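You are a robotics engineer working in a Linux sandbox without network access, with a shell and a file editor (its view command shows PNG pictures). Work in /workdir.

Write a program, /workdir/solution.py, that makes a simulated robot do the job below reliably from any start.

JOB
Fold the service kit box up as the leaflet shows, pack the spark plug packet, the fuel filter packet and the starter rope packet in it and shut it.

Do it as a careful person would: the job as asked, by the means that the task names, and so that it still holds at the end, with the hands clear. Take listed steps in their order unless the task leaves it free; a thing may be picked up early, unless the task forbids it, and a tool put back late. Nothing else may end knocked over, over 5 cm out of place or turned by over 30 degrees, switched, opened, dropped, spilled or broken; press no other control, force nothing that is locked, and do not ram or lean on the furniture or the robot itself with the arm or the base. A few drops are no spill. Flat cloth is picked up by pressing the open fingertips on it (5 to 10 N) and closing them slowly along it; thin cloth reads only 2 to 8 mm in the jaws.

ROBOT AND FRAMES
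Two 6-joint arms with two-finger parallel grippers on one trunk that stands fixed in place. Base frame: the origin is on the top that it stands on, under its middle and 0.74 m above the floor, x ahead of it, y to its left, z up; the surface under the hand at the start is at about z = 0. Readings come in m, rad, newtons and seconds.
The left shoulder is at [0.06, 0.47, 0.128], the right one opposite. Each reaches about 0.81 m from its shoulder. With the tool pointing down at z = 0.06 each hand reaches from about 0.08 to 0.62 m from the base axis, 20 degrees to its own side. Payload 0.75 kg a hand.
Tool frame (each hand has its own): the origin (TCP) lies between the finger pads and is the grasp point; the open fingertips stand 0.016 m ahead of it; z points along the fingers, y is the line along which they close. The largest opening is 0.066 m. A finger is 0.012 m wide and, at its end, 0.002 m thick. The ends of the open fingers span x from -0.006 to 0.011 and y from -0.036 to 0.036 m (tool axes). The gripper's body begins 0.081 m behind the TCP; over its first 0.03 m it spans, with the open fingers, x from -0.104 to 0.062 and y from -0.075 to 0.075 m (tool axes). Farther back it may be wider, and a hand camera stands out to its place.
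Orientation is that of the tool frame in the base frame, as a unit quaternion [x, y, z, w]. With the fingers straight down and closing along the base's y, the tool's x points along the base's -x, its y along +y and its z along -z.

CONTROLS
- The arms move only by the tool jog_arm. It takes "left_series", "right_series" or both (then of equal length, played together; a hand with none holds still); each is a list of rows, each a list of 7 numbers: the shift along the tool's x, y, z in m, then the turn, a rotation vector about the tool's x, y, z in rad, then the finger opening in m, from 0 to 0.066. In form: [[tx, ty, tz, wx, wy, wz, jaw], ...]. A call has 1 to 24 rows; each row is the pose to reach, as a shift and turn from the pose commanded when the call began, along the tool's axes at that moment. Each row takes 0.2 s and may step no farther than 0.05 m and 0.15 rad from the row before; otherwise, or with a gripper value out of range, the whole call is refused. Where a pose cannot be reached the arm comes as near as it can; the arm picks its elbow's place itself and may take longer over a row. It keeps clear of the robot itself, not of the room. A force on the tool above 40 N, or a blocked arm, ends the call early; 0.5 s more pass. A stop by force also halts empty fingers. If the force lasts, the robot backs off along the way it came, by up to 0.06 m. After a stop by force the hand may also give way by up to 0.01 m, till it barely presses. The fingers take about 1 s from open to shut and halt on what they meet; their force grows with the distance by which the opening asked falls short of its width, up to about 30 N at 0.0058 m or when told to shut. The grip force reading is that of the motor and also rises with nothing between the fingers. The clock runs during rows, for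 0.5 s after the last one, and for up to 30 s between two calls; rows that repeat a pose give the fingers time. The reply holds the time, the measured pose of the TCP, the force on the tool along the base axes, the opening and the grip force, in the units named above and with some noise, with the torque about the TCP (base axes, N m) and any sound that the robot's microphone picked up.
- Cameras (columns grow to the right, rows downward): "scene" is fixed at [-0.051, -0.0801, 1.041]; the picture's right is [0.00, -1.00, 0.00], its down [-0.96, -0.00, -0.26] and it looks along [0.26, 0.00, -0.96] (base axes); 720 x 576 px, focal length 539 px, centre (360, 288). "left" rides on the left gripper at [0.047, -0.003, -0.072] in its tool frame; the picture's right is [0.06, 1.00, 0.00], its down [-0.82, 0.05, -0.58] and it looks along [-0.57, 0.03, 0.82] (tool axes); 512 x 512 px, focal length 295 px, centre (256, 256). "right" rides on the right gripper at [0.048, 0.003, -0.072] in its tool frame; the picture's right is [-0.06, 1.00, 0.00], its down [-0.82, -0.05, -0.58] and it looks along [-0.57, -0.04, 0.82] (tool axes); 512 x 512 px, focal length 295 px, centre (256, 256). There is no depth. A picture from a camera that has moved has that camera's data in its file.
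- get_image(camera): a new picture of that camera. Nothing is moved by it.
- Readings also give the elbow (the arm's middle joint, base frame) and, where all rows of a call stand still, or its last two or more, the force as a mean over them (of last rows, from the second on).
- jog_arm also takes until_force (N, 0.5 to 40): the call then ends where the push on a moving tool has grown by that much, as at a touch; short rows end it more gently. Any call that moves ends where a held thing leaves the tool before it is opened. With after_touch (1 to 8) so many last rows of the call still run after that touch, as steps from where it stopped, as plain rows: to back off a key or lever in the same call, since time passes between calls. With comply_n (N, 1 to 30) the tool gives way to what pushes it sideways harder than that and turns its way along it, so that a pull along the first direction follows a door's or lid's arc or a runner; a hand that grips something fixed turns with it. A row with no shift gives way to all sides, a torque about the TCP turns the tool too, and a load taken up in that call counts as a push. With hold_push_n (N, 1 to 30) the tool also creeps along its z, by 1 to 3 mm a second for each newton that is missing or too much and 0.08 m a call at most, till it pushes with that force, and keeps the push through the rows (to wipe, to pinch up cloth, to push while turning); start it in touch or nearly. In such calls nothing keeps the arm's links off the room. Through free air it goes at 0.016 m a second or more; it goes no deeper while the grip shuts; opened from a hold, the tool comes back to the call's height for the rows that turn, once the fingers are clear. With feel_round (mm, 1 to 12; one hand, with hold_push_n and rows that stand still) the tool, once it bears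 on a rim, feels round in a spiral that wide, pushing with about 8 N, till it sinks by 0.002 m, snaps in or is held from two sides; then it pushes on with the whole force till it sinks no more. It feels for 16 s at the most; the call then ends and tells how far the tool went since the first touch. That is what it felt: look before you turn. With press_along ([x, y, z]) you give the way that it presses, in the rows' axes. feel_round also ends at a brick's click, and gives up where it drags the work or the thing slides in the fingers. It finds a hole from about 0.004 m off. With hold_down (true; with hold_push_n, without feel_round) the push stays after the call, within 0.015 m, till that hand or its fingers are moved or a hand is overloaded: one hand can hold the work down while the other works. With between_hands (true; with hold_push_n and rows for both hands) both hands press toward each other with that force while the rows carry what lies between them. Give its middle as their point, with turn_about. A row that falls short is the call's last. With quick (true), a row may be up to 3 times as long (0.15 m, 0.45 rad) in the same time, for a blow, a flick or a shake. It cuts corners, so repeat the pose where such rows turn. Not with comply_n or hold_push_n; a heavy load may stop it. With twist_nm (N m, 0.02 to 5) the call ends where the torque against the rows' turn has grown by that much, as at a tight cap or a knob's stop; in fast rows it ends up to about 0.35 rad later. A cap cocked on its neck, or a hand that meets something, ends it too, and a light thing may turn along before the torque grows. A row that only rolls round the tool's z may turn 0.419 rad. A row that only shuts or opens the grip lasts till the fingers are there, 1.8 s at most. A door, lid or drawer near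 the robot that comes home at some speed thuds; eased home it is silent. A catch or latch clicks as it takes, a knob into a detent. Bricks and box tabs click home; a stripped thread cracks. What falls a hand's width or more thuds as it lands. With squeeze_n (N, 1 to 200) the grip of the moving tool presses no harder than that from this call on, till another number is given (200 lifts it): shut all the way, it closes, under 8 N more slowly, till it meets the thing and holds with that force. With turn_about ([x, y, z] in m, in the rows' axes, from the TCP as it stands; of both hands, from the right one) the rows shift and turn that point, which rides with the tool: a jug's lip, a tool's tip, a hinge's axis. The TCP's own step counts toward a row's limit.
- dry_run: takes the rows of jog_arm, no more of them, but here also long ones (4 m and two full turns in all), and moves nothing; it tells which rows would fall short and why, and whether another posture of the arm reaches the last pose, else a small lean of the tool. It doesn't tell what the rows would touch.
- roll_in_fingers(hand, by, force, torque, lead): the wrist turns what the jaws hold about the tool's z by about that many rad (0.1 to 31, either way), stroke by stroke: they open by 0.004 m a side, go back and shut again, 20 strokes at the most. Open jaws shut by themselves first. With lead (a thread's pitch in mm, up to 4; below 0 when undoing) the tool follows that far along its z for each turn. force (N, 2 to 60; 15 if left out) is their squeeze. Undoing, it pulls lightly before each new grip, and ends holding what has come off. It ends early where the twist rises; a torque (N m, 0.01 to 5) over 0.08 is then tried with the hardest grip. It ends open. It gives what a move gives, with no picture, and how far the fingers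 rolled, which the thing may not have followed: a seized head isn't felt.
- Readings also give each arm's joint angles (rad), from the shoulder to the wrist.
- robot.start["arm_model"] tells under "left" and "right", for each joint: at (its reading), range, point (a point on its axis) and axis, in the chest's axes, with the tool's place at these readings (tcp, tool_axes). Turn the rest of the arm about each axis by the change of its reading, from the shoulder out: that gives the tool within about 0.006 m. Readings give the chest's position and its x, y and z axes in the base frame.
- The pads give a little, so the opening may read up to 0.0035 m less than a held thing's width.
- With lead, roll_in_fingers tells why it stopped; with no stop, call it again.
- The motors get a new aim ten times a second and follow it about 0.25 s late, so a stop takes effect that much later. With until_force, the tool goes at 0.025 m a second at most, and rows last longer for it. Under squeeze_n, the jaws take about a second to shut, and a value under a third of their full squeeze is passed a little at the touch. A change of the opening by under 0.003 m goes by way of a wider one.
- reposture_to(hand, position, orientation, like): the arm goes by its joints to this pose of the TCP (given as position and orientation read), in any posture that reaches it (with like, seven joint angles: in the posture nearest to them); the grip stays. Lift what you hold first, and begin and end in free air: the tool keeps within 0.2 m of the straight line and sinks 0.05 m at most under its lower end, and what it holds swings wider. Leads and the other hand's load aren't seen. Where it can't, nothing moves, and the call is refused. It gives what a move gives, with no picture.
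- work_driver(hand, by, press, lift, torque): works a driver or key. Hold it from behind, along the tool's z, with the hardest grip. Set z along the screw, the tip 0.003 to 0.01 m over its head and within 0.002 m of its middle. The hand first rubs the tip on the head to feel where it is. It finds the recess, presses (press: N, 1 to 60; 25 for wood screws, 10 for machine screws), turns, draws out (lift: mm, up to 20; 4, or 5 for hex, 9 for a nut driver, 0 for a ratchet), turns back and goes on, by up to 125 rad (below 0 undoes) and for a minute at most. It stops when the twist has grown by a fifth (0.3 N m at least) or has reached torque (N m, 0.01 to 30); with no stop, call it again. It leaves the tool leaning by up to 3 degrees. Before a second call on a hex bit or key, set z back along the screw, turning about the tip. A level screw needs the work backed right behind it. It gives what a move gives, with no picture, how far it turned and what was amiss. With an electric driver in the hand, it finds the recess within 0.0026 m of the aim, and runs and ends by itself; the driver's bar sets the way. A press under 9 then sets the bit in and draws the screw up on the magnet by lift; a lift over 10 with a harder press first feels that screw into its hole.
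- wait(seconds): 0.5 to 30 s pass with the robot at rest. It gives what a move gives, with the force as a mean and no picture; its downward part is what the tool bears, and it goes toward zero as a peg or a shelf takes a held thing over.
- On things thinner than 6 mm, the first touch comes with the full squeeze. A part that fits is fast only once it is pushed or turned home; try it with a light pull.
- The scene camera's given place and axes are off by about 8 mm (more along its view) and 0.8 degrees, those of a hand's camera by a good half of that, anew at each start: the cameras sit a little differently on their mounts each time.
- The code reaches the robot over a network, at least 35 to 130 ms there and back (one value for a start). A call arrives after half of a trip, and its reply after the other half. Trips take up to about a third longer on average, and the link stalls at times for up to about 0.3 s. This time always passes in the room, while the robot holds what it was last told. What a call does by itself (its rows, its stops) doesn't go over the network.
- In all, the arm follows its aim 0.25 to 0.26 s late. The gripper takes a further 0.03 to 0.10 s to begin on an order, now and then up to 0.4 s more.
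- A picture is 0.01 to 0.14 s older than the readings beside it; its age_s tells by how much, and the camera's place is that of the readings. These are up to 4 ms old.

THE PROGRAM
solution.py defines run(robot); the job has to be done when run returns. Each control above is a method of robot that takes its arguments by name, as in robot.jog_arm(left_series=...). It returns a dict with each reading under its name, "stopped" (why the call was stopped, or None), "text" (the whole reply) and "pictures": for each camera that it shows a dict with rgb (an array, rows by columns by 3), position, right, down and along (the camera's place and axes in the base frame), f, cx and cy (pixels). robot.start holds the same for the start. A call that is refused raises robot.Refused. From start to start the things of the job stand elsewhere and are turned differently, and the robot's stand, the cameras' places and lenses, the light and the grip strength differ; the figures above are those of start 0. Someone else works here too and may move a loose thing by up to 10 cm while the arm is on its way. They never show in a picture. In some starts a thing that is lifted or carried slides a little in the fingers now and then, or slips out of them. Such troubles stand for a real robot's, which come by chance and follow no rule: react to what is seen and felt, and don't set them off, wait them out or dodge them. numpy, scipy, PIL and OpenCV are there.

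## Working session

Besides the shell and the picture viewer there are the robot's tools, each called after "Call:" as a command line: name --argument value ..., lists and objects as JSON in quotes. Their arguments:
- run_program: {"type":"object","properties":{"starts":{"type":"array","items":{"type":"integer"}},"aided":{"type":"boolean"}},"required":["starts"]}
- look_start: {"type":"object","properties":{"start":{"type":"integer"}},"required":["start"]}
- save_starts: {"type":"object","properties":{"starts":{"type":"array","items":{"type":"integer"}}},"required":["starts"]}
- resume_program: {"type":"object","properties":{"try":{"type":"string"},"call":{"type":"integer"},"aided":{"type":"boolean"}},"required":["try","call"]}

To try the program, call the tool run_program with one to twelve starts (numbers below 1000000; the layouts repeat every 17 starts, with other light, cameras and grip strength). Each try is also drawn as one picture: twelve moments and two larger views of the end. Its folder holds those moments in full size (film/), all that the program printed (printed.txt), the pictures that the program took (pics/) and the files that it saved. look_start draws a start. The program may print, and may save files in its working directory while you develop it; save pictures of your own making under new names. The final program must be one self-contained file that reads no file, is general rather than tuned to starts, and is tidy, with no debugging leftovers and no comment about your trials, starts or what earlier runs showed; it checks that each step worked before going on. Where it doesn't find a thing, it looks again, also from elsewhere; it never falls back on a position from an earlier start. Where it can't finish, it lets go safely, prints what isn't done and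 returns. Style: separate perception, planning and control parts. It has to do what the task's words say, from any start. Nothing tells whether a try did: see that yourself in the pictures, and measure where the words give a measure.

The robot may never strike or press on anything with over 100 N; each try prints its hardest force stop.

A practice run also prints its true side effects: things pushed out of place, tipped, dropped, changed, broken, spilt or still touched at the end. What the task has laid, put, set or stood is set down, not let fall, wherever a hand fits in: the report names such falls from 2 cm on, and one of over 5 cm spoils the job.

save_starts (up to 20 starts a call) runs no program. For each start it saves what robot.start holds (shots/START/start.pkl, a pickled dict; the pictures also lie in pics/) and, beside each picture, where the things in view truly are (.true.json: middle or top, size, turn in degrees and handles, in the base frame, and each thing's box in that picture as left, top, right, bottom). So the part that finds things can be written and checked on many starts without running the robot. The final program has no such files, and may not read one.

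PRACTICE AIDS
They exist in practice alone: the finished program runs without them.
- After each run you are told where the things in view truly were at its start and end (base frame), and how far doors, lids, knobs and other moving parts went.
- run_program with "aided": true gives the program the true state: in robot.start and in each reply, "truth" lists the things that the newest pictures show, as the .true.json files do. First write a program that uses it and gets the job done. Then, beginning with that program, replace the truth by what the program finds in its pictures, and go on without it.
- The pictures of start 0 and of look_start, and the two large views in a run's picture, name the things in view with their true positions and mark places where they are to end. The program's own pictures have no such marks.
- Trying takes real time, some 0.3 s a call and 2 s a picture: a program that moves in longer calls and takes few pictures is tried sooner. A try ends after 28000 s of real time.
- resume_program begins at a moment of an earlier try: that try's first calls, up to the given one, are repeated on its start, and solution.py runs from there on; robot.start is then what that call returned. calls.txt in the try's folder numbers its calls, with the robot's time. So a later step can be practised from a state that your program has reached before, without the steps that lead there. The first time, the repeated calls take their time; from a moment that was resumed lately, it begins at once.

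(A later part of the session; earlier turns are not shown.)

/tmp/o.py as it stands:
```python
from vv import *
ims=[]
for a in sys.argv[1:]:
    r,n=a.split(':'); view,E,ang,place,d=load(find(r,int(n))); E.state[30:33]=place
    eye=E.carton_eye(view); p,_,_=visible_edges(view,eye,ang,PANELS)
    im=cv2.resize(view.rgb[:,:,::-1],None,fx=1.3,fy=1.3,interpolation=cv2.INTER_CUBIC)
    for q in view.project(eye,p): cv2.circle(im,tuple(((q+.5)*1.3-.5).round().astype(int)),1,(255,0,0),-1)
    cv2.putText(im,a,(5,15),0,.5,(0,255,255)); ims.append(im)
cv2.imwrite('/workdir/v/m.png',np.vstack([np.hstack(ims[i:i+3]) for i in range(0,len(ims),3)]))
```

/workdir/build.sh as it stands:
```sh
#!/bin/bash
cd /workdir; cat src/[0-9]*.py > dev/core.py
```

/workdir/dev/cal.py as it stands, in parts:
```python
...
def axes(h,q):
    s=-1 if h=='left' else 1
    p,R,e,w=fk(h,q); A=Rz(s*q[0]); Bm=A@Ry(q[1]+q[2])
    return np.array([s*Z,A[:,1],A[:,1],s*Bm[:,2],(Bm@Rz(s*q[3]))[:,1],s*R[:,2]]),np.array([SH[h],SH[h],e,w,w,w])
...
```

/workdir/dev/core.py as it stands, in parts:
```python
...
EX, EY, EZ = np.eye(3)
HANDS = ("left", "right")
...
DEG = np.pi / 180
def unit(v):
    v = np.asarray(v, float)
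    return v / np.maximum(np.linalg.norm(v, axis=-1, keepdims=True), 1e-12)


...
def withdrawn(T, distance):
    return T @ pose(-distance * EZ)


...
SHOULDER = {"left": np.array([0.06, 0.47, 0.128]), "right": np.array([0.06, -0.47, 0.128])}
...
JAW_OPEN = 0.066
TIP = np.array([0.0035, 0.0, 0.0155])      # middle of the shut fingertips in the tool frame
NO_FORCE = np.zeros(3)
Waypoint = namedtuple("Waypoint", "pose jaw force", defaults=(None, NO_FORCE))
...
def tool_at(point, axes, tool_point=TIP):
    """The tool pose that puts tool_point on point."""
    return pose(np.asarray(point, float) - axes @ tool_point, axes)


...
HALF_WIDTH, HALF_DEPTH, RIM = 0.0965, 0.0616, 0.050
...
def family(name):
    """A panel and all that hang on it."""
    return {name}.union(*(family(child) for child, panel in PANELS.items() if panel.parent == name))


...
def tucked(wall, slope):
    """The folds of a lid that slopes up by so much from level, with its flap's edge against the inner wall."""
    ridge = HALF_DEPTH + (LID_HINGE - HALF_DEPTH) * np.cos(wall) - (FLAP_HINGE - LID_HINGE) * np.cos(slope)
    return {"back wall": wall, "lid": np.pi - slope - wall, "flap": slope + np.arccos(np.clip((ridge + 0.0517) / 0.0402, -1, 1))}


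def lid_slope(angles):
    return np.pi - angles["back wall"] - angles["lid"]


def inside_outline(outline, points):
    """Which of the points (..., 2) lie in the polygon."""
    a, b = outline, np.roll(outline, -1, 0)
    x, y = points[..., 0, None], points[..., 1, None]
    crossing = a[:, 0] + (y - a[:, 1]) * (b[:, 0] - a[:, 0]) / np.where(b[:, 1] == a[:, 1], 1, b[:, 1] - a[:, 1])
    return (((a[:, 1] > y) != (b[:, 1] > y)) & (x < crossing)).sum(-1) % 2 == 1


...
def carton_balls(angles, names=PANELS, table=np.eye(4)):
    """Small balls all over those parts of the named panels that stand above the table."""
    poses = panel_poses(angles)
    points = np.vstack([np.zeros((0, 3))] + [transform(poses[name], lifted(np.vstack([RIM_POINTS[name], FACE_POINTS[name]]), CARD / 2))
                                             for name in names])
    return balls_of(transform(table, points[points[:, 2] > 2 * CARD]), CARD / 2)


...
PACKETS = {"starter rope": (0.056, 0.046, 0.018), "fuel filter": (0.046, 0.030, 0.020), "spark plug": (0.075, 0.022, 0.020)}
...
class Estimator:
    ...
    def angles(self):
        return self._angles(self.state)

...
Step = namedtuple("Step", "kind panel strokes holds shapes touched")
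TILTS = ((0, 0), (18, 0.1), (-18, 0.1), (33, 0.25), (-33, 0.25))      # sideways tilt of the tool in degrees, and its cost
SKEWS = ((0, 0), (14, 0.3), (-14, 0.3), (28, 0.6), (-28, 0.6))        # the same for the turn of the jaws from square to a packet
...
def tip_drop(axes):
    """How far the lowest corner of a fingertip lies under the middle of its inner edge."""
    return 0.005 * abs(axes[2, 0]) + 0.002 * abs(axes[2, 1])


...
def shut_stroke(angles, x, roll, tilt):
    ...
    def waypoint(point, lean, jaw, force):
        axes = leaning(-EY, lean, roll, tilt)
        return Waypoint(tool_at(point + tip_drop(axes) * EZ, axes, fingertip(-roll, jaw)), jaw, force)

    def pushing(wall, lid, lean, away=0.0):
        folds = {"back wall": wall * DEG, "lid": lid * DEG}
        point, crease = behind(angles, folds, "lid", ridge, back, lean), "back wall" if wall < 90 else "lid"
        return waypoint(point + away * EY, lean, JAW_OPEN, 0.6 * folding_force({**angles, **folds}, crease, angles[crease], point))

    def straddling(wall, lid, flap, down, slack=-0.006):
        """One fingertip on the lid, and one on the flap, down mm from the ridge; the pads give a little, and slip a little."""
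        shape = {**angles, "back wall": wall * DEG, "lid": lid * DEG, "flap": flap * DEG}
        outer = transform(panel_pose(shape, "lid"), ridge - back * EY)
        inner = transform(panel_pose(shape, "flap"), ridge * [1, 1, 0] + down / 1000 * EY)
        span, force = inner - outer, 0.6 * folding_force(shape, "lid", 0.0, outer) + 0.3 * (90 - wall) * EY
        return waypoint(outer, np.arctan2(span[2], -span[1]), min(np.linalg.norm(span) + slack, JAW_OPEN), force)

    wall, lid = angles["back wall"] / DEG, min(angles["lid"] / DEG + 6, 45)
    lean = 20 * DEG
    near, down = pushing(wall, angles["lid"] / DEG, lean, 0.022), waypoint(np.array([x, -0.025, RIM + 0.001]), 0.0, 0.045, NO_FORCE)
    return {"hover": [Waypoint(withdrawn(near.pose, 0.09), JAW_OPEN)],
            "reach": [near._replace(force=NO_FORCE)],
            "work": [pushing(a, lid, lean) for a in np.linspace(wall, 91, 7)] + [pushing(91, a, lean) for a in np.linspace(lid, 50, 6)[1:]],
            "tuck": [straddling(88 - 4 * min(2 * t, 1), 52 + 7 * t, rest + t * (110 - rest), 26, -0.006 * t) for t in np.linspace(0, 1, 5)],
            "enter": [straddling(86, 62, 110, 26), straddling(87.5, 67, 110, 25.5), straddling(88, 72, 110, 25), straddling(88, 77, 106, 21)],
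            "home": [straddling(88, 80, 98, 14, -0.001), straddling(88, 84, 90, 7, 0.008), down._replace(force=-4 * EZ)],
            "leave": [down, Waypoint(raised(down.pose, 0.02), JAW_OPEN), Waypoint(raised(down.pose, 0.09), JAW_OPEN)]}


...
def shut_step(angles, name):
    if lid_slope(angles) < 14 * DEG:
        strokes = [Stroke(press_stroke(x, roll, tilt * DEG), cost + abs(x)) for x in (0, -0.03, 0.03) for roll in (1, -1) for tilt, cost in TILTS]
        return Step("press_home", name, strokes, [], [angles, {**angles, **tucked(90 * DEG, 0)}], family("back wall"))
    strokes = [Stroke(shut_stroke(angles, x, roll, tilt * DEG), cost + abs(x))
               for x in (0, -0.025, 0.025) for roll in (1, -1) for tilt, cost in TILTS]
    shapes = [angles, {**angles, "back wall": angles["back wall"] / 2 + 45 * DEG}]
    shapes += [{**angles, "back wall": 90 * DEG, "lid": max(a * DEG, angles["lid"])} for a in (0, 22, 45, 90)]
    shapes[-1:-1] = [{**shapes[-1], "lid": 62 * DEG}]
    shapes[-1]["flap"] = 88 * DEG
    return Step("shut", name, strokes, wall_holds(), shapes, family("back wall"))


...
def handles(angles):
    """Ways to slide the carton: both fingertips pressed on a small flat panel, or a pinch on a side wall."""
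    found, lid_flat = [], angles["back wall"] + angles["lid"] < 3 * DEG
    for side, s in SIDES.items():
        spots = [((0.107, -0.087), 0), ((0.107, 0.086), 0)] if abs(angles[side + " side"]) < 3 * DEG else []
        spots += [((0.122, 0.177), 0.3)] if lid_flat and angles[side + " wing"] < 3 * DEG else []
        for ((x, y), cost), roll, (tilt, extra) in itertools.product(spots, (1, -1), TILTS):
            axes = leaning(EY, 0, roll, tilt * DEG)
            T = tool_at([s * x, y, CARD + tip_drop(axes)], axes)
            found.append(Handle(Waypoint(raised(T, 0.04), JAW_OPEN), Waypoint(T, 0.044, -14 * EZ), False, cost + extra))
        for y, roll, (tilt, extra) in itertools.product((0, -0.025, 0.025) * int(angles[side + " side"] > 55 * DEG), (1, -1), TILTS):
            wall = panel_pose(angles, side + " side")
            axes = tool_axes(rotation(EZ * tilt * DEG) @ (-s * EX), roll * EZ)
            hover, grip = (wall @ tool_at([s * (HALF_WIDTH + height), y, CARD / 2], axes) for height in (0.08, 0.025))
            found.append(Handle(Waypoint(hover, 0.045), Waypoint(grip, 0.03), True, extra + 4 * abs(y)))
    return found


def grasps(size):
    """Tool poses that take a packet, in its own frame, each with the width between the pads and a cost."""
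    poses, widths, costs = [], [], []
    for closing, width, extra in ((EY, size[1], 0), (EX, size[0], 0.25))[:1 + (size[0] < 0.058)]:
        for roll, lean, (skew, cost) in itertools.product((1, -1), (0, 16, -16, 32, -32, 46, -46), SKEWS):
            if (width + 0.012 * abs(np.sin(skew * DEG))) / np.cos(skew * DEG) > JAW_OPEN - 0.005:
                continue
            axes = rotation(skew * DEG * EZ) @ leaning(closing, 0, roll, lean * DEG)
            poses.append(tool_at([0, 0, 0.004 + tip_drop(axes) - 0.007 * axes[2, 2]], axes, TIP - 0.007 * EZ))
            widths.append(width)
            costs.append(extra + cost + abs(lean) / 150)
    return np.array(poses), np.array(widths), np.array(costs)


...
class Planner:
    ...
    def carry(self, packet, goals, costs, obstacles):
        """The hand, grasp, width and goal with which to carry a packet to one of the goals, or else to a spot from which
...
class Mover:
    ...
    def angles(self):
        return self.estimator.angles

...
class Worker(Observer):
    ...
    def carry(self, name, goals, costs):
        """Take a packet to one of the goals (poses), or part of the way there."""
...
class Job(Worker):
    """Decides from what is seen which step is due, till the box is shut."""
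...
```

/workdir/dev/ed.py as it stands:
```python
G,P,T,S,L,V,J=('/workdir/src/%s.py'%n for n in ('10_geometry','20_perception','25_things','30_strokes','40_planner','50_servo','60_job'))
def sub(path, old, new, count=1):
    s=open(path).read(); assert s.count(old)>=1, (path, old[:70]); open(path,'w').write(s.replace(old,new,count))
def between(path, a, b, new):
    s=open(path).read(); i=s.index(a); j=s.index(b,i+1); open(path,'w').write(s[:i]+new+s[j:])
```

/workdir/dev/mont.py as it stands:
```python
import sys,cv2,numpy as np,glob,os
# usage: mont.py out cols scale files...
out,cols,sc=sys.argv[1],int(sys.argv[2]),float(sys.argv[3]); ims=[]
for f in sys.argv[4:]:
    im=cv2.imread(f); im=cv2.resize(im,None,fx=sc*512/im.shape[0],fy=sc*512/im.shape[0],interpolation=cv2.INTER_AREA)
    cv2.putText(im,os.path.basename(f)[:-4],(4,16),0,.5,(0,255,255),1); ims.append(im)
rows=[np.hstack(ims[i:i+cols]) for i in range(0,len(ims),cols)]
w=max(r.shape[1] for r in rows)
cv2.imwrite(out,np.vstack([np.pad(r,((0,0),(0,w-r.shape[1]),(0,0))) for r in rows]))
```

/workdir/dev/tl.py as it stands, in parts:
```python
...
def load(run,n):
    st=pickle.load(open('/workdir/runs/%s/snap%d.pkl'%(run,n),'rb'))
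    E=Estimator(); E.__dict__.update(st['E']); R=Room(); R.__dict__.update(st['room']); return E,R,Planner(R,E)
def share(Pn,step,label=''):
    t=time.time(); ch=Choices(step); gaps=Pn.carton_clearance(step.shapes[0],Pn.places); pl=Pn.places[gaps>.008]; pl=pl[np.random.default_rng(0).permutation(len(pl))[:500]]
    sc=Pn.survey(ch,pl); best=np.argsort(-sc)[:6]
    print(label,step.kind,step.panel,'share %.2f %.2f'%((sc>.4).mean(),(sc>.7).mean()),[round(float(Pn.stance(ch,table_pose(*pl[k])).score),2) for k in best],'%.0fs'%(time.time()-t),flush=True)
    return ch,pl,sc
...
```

```bash
cd /workdir && sed -n 1,200p src/20_perception.py | awk '/^class View/,/^def scan_folds/' | head -150; grep -n "def loadw" -A8 dev/ts2.py dev/*.py | head -14
```

```text
class View:
    """One picture with its camera's data as given, and the maps drawn from it."""

    DIRECTIONS = 8

    def __init__(self, camera, picture, joints=None, tool=None):
        self.camera, self.joints, self.tool = camera, joints, tool
        axes = np.column_stack([picture["right"], picture["down"], picture["along"]])
        self.given = pose(picture["position"], Rotation.from_matrix(axes).as_matrix())
        self.f, self.centre = picture["f"], np.array([picture["cx"], picture["cy"]]) - 0.5
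        self.rgb = np.ascontiguousarray(picture["rgb"])
        self.size = np.array(self.rgb.shape[1::-1])
        r, g, b = self.logarithms(1.5)
        brightness, tint = self.rgb.max(2), np.maximum(np.abs(r - b), 1.6 * np.abs(r - g))
        self.robot = grown(opened((brightness < 72) & (tint < 0.33) | (brightness < 120) & (tint < 0.21), 2), 3)
        # wood, paper and robot are alike in this mix of colours, in any light; card stands out
        yellowness = 2 * g - r - b
        self.card = (yellowness > np.percentile(yellowness, 25) + 0.06) & (r - g > 0.03) & ~self.robot

    def logarithms(self, blur):
        return np.moveaxis(np.log(cv2.GaussianBlur(np.float32(self.rgb), (0, 0), blur) + 10), 2, 0)

    def colours(self):
        """Masks of each packet's colour, and of yellow."""
        r, g, b = self.logarithms(0.7)
        return {"spark plug": (r - g > 0.6) & (g - b < 0.3), "starter rope": (g - r > 0.16) & (g - b > 0.05),
                "fuel filter": (b - r > 0.3) & (b - g > 0.15), "yellow": (g - b > 0.85) & (r - g < 0.45)}

    def edge_distances(self):
        """For each direction, the distance from each pixel to the nearest edge on card that runs across that direction."""
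        r, g, b = self.logarithms(0.7)
        dx, dy = (cv2.Sobel(np.dstack([(r + g) / 2, 2 * (g - b), 0 * b]), -1, *order, scale=125) for order in ((1, 0), (0, 1)))
        edges = (cv2.Canny(np.int16(dx), np.int16(dy), 28, 55, L2gradient=True) > 0) & grown(self.card, 3)
        doubled = np.arctan2(2 * (dx * dy).sum(2), (dx * dx - dy * dy).sum(2))
        return np.array([cv2.distanceTransform(np.uint8(~(edges & (np.cos(doubled - 2 * np.pi * k / self.DIRECTIONS) > 0.72))), cv2.DIST_L2, 3)
                         for k in range(self.DIRECTIONS)], np.float16)

    def project(self, eye, points):
        """Pixels of points seen from the camera pose eye; points behind it land far outside."""
        p = (points - eye[:3, 3]) @ eye[:3, :3]
        return np.where(p[..., 2:] > 0.01, self.f * p[..., :2] / np.maximum(p[..., 2:], 0.01) + self.centre, -1e4)

    def on_plane(self, eye, pixels, z):
        rays = lifted((np.asarray(pixels, float) - self.centre) / self.f, 1.0) @ eye[:3, :3].T
        return eye[:3, 3] + rays * (z - eye[2, 3]) / np.minimum(rays[..., 2:], -1e-3)

    def shows(self, pixels, border=3):
        return ((pixels > border) & (pixels < self.size - 1 - border)).all(-1)

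    def cells(self, pixels):
        """Rows and columns of pixels, and which of them are in the picture and not on the robot."""
        columns, rows = np.moveaxis(np.clip(pixels + 0.5, 0, self.size - 1).astype(int), -1, 0)
        return rows, columns, self.shows(pixels) & ~self.robot[rows, columns]

    def votes(self, mask, pixels):
        """1 for pixels in the mask, -1 for others, and 0 for those that cannot be seen."""
        rows, columns, clear = self.cells(pixels)
        return (2.0 * mask[rows, columns] - 1) * clear

    def edge_votes(self, pixels, normals, within):
        """Like votes, for lying within so many pixels of an edge that runs across normals."""
        rows, columns, clear = self.cells(pixels)
        directions = np.round(np.arctan2(normals[..., 1], normals[..., 0]) * self.DIRECTIONS / np.pi).astype(int) % self.DIRECTIONS
        return (1 - 1.6 * np.minimum(np.float32(self.edge_distances[directions, rows, columns]) / within, 1) ** 2) * clear

    def pose_jacobian(self, eye, points):
        """Change of each pixel with a small shift and turn of the camera along its own axes."""
        x, y, z = ((points - eye[:3, 3]) @ eye[:3, :3]).T
        x, y, o = x / z, y / z, np.zeros_like(z)
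        return self.f * np.stack([np.stack([-1 / z, o, x / z, x * y, -1 - x * x, y], -1),
                                  np.stack([o, -1 / z, y / z, 1 + y * y, -x * y, -x], -1)], 1)

    def find_steps(self, pixels, normals, reach):
        """Distance along each normal to the likeliest step in colour, and how clear that step is."""
        offsets = np.arange(-reach - 1.5, reach + 1.6, 0.5)
        lines = (pixels[:, None] + offsets[:, None] * normals[:, None])[:, :, None] + np.outer([-2, 0, 2], [-1, 1]) * normals[:, None, None, ::-1]
        lines = np.float32(lines).reshape(len(pixels), -1, 2)
        colours = cv2.remap(np.float32(self.rgb), lines[..., 0], lines[..., 1], cv2.INTER_LINEAR, borderMode=cv2.BORDER_REPLICATE)
        values = colours.reshape(len(pixels), -1, 3, 3).mean(2) @ np.array([[0.25, 0.25, 0], [0.5, 0.5, -1.2]]).T
        steps = np.linalg.norm(values[:, 2:] - values[:, :-2], axis=-1) / (values[..., 0].mean(1, keepdims=True) + 10)
        before, here, after, offsets = steps[:, :-2], steps[:, 1:-1], steps[:, 2:], offsets[2:-2]
        appeal = np.where((here >= before) & (here > after), np.minimum(here, 0.25), 0) * np.exp(-2 * (offsets / reach) ** 2)
        best = np.arange(len(pixels)), appeal.argmax(1)
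        curve = np.minimum(before[best] - 2 * here[best] + after[best], -1e-6)
        return offsets[best[1]] + 0.25 * np.clip((before[best] - after[best]) / curve, -1, 1), here[best] * (appeal[best] > 0)


def grown(mask, pixels):
    return cv2.dilate(np.uint8(mask), np.ones((2 * pixels + 1,) * 2)) > 0


def opened(mask, pixels):
    return cv2.morphologyEx(np.uint8(mask), cv2.MORPH_OPEN, np.ones((2 * pixels + 1,) * 2)) > 0


def nudge(step):
    return pose(step[:3], rotation(step[3:]))


def pose_step(A, B):
    D = inverse(A) @ B
    return np.r_[D[:3, 3], rotation_vector(D[:3, :3])]


Edges = namedtuple("Edges", "points panels pixels normals weights")


def projected(view, eye, points, tangents, panels):
    """Edge points as they lie in the picture; points that crowd together in it weigh less."""
    pixels = view.project(eye, points)
    along = view.project(eye, points + Shape.SPACING * tangents) - pixels
    return Edges(points, panels, pixels, unit(along[..., ::-1] * [1, -1]), np.minimum(np.linalg.norm(along, axis=-1) / 4, 1))


def chosen(edges, which):
    return Edges(*(column[which] for column in edges))


def _blank_lines(spacing):
    """Points on both borders of each cut edge and each crease: position, tangent, panel's number, and the side of the crease."""
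    rows = []
    for number, (name, panel) in enumerate(PANELS.items()):
        lines = [(panel.cut, z, 0) for z in (0.0, CARD) if panel.cut]
        if panel.parent:
            axis = HINGE_AXES[name][:2]
            span = (panel.outline - panel.hinge[:2])[(panel.outline - panel.hinge[:2]) @ panel.outward[:2] < 0.002] @ axis
            lines += [([panel.hinge[:2] + np.outer([span.min(), span.max()], axis)], CARD / 2, side) for side in (1, -1)]
        for segments, z, side in lines:
            points, tangents = along_segments(segments, spacing)
            rows.append(np.column_stack([lifted(points, z), lifted(tangents, 0.0), np.tile([number, side], (len(points), 1))]))
    rows = np.vstack(rows)
    return rows[:, :3], rows[:, 3:6], rows[:, 6].astype(int), rows[:, 7]


def _blank_map():
    """The number of the panel at each square millimetre of the flat blank."""
    grid = (np.stack(np.meshgrid(np.arange(600), np.arange(600), indexing="ij"), -1) - 299.5) / 1000
    numbers = np.full((600, 600), -1, np.int8)
    for number, panel in enumerate(PANELS.values()):
        numbers[inside_outline(panel.outline, grid)] = number
    return numbers


class Shape:
    """The carton at given fold angles, as a camera would see it."""

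    SPACING = 0.004
    POINTS, TANGENTS, OWNERS, CREASE_SIDES = _blank_lines(SPACING)
dev/ts2.py:5:def loadw(f):
dev/ts2.py-6-    d=pickle.load(open(f,'rb')); E=Estimator(); E.__dict__.update(d['E']); p,j,t=d['p']
dev/ts2.py-7-    p=dict(p,rgb=cv2.imread(f.replace('/w','/c',3).replace('/corkdir','/workdir')[:-4]+'_%s.jpg'%d['cam'])[:,:,::-1]); return View(d['cam'],p,j,t),E,d
dev/ts2.py-8-FRONTS={"front wall": (-3, 97), "wall top": (0, 99), "inner wall": (-3, 125)}; LIDS={"back wall":(20,96),"lid":(-3,100),"flap":(20,110)}
dev/ts2.py-9-
dev/ts2.py-10-if __name__=='__main__':
dev/ts2.py-11-  only=sys.argv[1]
dev/ts2.py-12-  for run in sys.argv[2:]:
dev/ts2.py-13-    S=[]; last=-9
--
dev/ts2.py:5:def loadw(f):
dev/ts2.py-6-    d=pickle.load(open(f,'rb')); E=Estimator(); E.__dict__.update(d['E']); p,j,t=d['p']
dev/ts2.py-7-    p=dict(p,rgb=cv2.imread(f.replace('/w','/c',3).replace('/corkdir','/workdir')[:-4]+'_%s.jpg'%d['cam'])[:,:,::-1]); return View(d['cam'],p,j,t),E,d
dev/ts2.py-8-FRONTS={"front wall": (-3, 97), "wall top": (0, 99), "inner wall": (-3, 125)}; LIDS={"back wall":(20,96),"lid":(-3,100),"flap":(20,110)}
```

```bash
cd /workdir && python3 dev/mont.py v/m.png 4 0.6 runs/087_start6/c590_right.jpg runs/087_start6/c592_right.jpg runs/087_start6/c595_right.jpg runs/087_start6/c598_right.jpg runs/087_start6/c601_right.jpg runs/087_start6/c603_right.jpg runs/087_start6/c607_right.jpg runs/087_start6/c593_scene.jpg
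```

```text
(no output)
```

View /workdir/v/m.png

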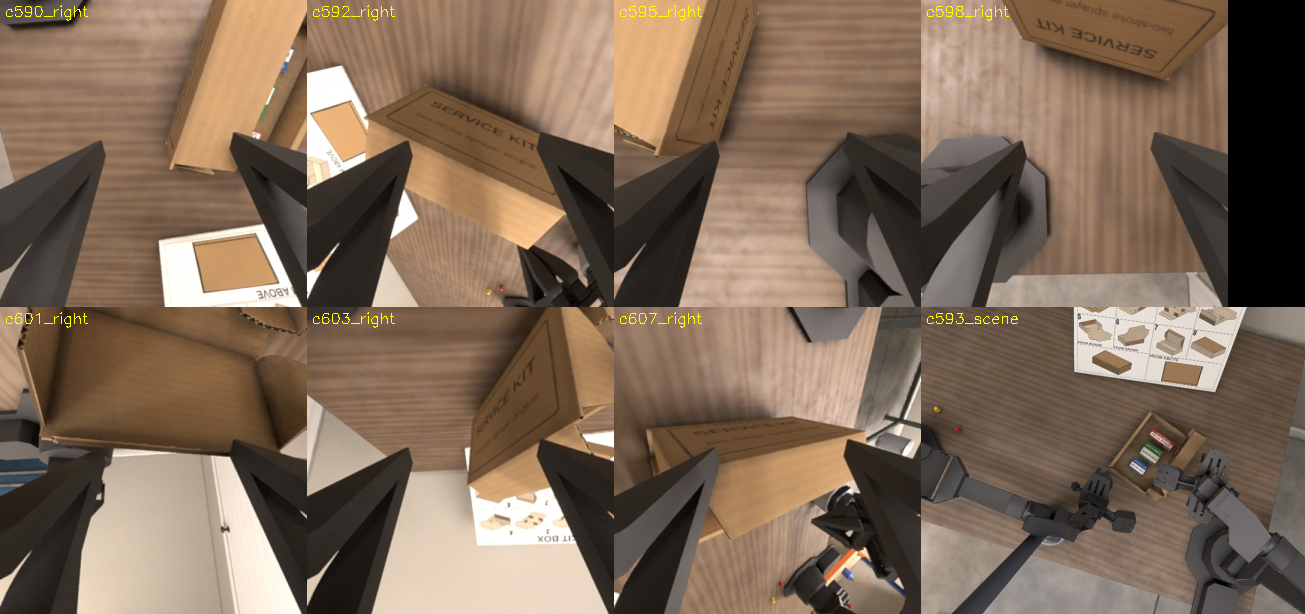

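```bash
cd /workdir && cat > /tmp/t2.py <<'EOF'
import sys,json,glob; sys.path.insert(0,'/workdir/dev')
from d import *
for n in range(17):
    T={}
    for f in glob.glob('/workdir/shots/%d/**/*.true.json'%n,recursive=True):
        j=json.load(open(f)); j=j if isinstance(j,list) else j.get('things') or list(j.values())[0]
        for t in j: T[t['name']]=t
    out=[]
    for k in PACKETS:
        t=T.get(k+' packet')
        if t:
            c=np.array(t['centre'][:2]); d=[np.linalg.norm(c-SHOULDER[h][:2]) for h in HANDS]
            if min(d)>.55: out.append('%s (%.2f,%.2f,%d) L%.2f R%.2f'%(k[:5],*c,t['yaw'],*d))
        else: out.append(k[:5]+'?')
    l=T.get('box leaflet'); print(n,out,l and (np.round(l['centre'][:2],2).tolist(),round(l['yaw'])))
EOF
python3 /tmp/t2.py; head -8 runs/081_start13/say.txt | cut -c1-250; cat dev/tc.py | head -30
```

```text
0 [] ([0.52, -0.18], -80)
1 ['fuel ?'] ([0.5, -0.3], -104)
2 ['start?'] ([0.57, -0.25], -85)
3 [] ([0.52, -0.2], -82)
4 ['start (0.68,0.15,20) L0.69 R0.88'] ([0.55, -0.13], -105)
5 ['start (0.48,-0.01,-110) L0.64 R0.62'] ([0.39, -0.3], -101)
6 [] ([0.57, -0.11], -82)
7 [] ([0.46, -0.18], -86)
8 [] ([0.57, -0.15], -97)
9 [] ([0.38, -0.32], -84)
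10 ['fuel  (0.52,0.09,172) L0.60 R0.72'] ([0.57, -0.27], -84)
11 [] ([0.48, -0.26], -90)
12 ['fuel  (0.45,-0.08,-112) L0.68 R0.55'] ([0.48, -0.38], -96)
13 ['start (0.63,-0.02,2) L0.75 R0.73'] ([0.51, -0.48], -78)
14 [] ([0.56, -0.26], -88)
15 ['start (0.60,0.15,170) L0.63 R0.82'] ([0.54, -0.23], -75)
16 ['start (0.64,0.13,154) L0.68 R0.83'] ([0.53, -0.2], -77)
35 t72 c12 BEARINGS box [ 232. -269. -176.] e[12.  5.  1.] leaf [14. 11.] ('spar', [399.0, -113.0], '[10.  8.]') ('fuel', [9.0, -111.0], '[7. 3.]') ('star', [638.0, -7.0], '[8. 9.]') tips [180. 203.] [218. 283.]
Trying again, as no hand can carry the starter rope packet.
46 t100 c16 CARRY fuel filter @37 l lean32 [  17. -113.] ->  [331. 443.  25.] [-7.  7.]
58 t127 c16    sight spark plug
63 t133 c17 CARRY spark plug @49 l lean46 [ 394. -110.] ->  [330. 528.  60.] [-7.  6.]
Trying again, as no hand can carry the starter rope packet.
Trying again, as no hand can carry the starter rope packet.
Trying again, as no hand can carry the starter rope packet.
from t_plan import *
for n in range(17):
    T=truth(n); R=Room(); R.leaflet=pl(T['box leaflet']); P=Planner(R,Estimator())
    R.packets={k:Packet(pl(T[k+' packet']),PACKETS[k],0) for k in PACKETS if k+' packet' in T}; out=[]
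    for k in list(R.packets):
        p=R.packets.pop(k); t=time.time(); r=P.carry(p,Job.PARKING,0.5*np.linalg.norm(Job.PARKING[:,:2,3]-[.33,.44],axis=1),np.zeros((0,4)))
        out.append('%s %s '%(k[:4],(p.place[:2]*100).round())+('NONE' if r is None else '%s l%.0f w%.0f %s %.1fs'%(r[0][0],np.arccos(-r[1][2,2])/DEG,r[2]*1e3,(r[3][:2,3]*100).round(),time.time()-t)))
        if r: R.packets[k]=p._replace(place=table_place(r[3]))
    print(n,' | '.join(out))
```

```bash
cd /workdir && cat > /tmp/e.py <<'EOF'
import sys; sys.path.insert(0,'dev')
from ed import *
sub(S,'''        for roll, lean, (skew, cost) in itertools.product((1, -1), (0, 16, -16, 32, -32, 46, -46), SKEWS):''','''        for roll, lean, (skew, cost) in itertools.product((1, -1), (0, 16, -16, 32, -32, 46, -46, 51, -51), SKEWS):''')
sub(S,'''            poses.append(tool_at([0, 0, 0.004 + tip_drop(axes) - 0.007 * axes[2, 2]], axes, TIP - 0.007 * EZ))''','''            short = 0.008 * unit(axes[:, 2] * [1, 1, 0]) * (abs(lean) > 50)      # for the longest reach, by the near end
            poses.append(tool_at((0.004 + tip_drop(axes) - 0.007 * axes[2, 2]) * EZ - short, axes, TIP - 0.007 * EZ))''')
# recovery from a flap that is caught on the wall top
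between(S,'''    wall, lid = angles["back wall"] / DEG, min(''','''            "enter": [''','''    wall, lid, lean = angles["back wall"] / DEG, angles["lid"] / DEG, 20 * DEG
    down = waypoint(np.array([x, -0.025, RIM + 0.001]), 0.0, 0.045, NO_FORCE)
    if is_ajar(angles):
        near, work = straddling(wall, lid + 3, rest, 24, 0.016), []
        tuck = [straddling(wall, lid + t * (64 - lid), rest + t * (110 - rest), 26, -0.006 * t) for t in np.linspace(0, 1, 5)]
    else:
        near, lid = pushing(wall, lid, lean, 0.022), min(lid + 6, 45)
        work = [pushing(a, lid, lean) for a in np.linspace(wall, 91, 7)] + [pushing(91, a, lean) for a in np.linspace(lid, 50, 6)[1:]]
        tuck = [straddling(88 - 4 * min(2 * t, 1), 52 + 7 * t, rest + t * (110 - rest), 26, -0.006 * t) for t in np.linspace(0, 1, 5)]
    return {"hover": [Waypoint(withdrawn(near.pose, 0.09), JAW_OPEN)],
            "reach": [near._replace(force=NO_FORCE)],
            "work": work,
            "tuck": tuck,
''')
sub(S,'''    shapes = [angles, {**angles, "back wall": angles["back wall"] / 2''','''    if is_ajar(angles):
        return Step("shut", name, strokes, [], [angles, {**angles, **tucked(90 * DEG, 0)}], family("back wall"))
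    shapes = [angles, {**angles, "back wall": angles["back wall"] / 2''')
sub(G,'''def inside_outline(''','''def is_ajar(angles):
    """Whether the lid is so low that its flap must be caught in the carton or on the front wall."""
    return lid_slope(angles) < 30 * DEG


SPRUNG = {"back wall": 46 * DEG, "lid": 44 * DEG, "flap": 56 * DEG}      # a lid that has been pushed down but has not caught


def inside_outline(''')
sub(S,'''itertools.product((0, -0.025, 0.025) * int(angles[side + " side"] > 55 * DEG), (1, -1), TILTS):''','''itertools.product((0, -0.025, 0.025) * int(angles[side + " side"] > 55 * DEG and not is_ajar(angles)), (1, -1), TILTS):''')
EOF
python3 /tmp/e.py && ./build.sh && cat > /tmp/t3.py <<'EOF'
import sys; sys.path.insert(0,'/workdir/dev')
from tl import *
import glob
print(sorted(glob.glob('/workdir/runs/081_start13/snap*'))[:6])
E,R,Pn=load('081_start13',63)
p=R.packets.pop('starter rope'); print(p)
for dx in (0,.01,.02):
  for yaw in (0,.3,.6,.9,1.2,1.5,1.9,2.3,2.7):
    r=Pn.carry(p._replace(place=p.place+[dx,0,yaw]),Job.PARKING,0.5*np.linalg.norm(Job.PARKING[:,:2,3]-[.33,.44],axis=1),carton_balls(E.angles,table=E.carton))
    print('NONE' if r is None else '%s l%.0f w%.0f'%(r[0][0],np.arccos(-r[1][2,2])/DEG,r[2]*1e3),end=' | ')
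  print()
E,R,Pn=load('081_start0',577); A={**E.angles,'back wall':85*DEG,'lid':76*DEG,'flap':85*DEG}
st=shut_step(A,'lid'); ch,pl,sc=share(Pn,st); print(ch.stroke_ratings[:10])
EOF
python3 /tmp/t3.py
```

```text
['/workdir/runs/081_start13/snap35.pkl', '/workdir/runs/081_start13/snap46.pkl', '/workdir/runs/081_start13/snap63.pkl']
Packet(place=array([ 0.64, -0.01, -0.01]), size=(0.056, 0.046, 0.018), doubt=np.float64(0.009193464104085114))
l l51 w46 | r l51 w46 | r l51 w46 | l l51 w56 | r l51 w46 | NONE | r l51 w56 | r l51 w56 | l l51 w46 | 
r l51 w46 | r l51 w46 | r l51 w46 | r l51 w46 | r l51 w46 | NONE | r l51 w56 | r l51 w56 | r l51 w56 | 
NONE | NONE | r l51 w46 | r l51 w46 | r l51 w46 | NONE | r l51 w56 | r l51 w56 | NONE | 
 shut lid share 0.93 0.86 [1.0, 1.0, 1.0, 1.0, 1.0, 1.0] 3s
[3.27 3.36 3.36 3.08 2.9  3.27 3.36 3.36 2.9  3.08]
```

```bash
cd /workdir; wc -l src/*.py; ls runs | tail -5
```

```text
   446 src/10_geometry.py
   441 src/20_perception.py
   131 src/25_things.py
   456 src/30_strokes.py
   374 src/40_planner.py
   219 src/50_servo.py
   645 src/60_job.py
  2712 total
085_start0
086_start0
087_start6
088_start0
089_start6
```

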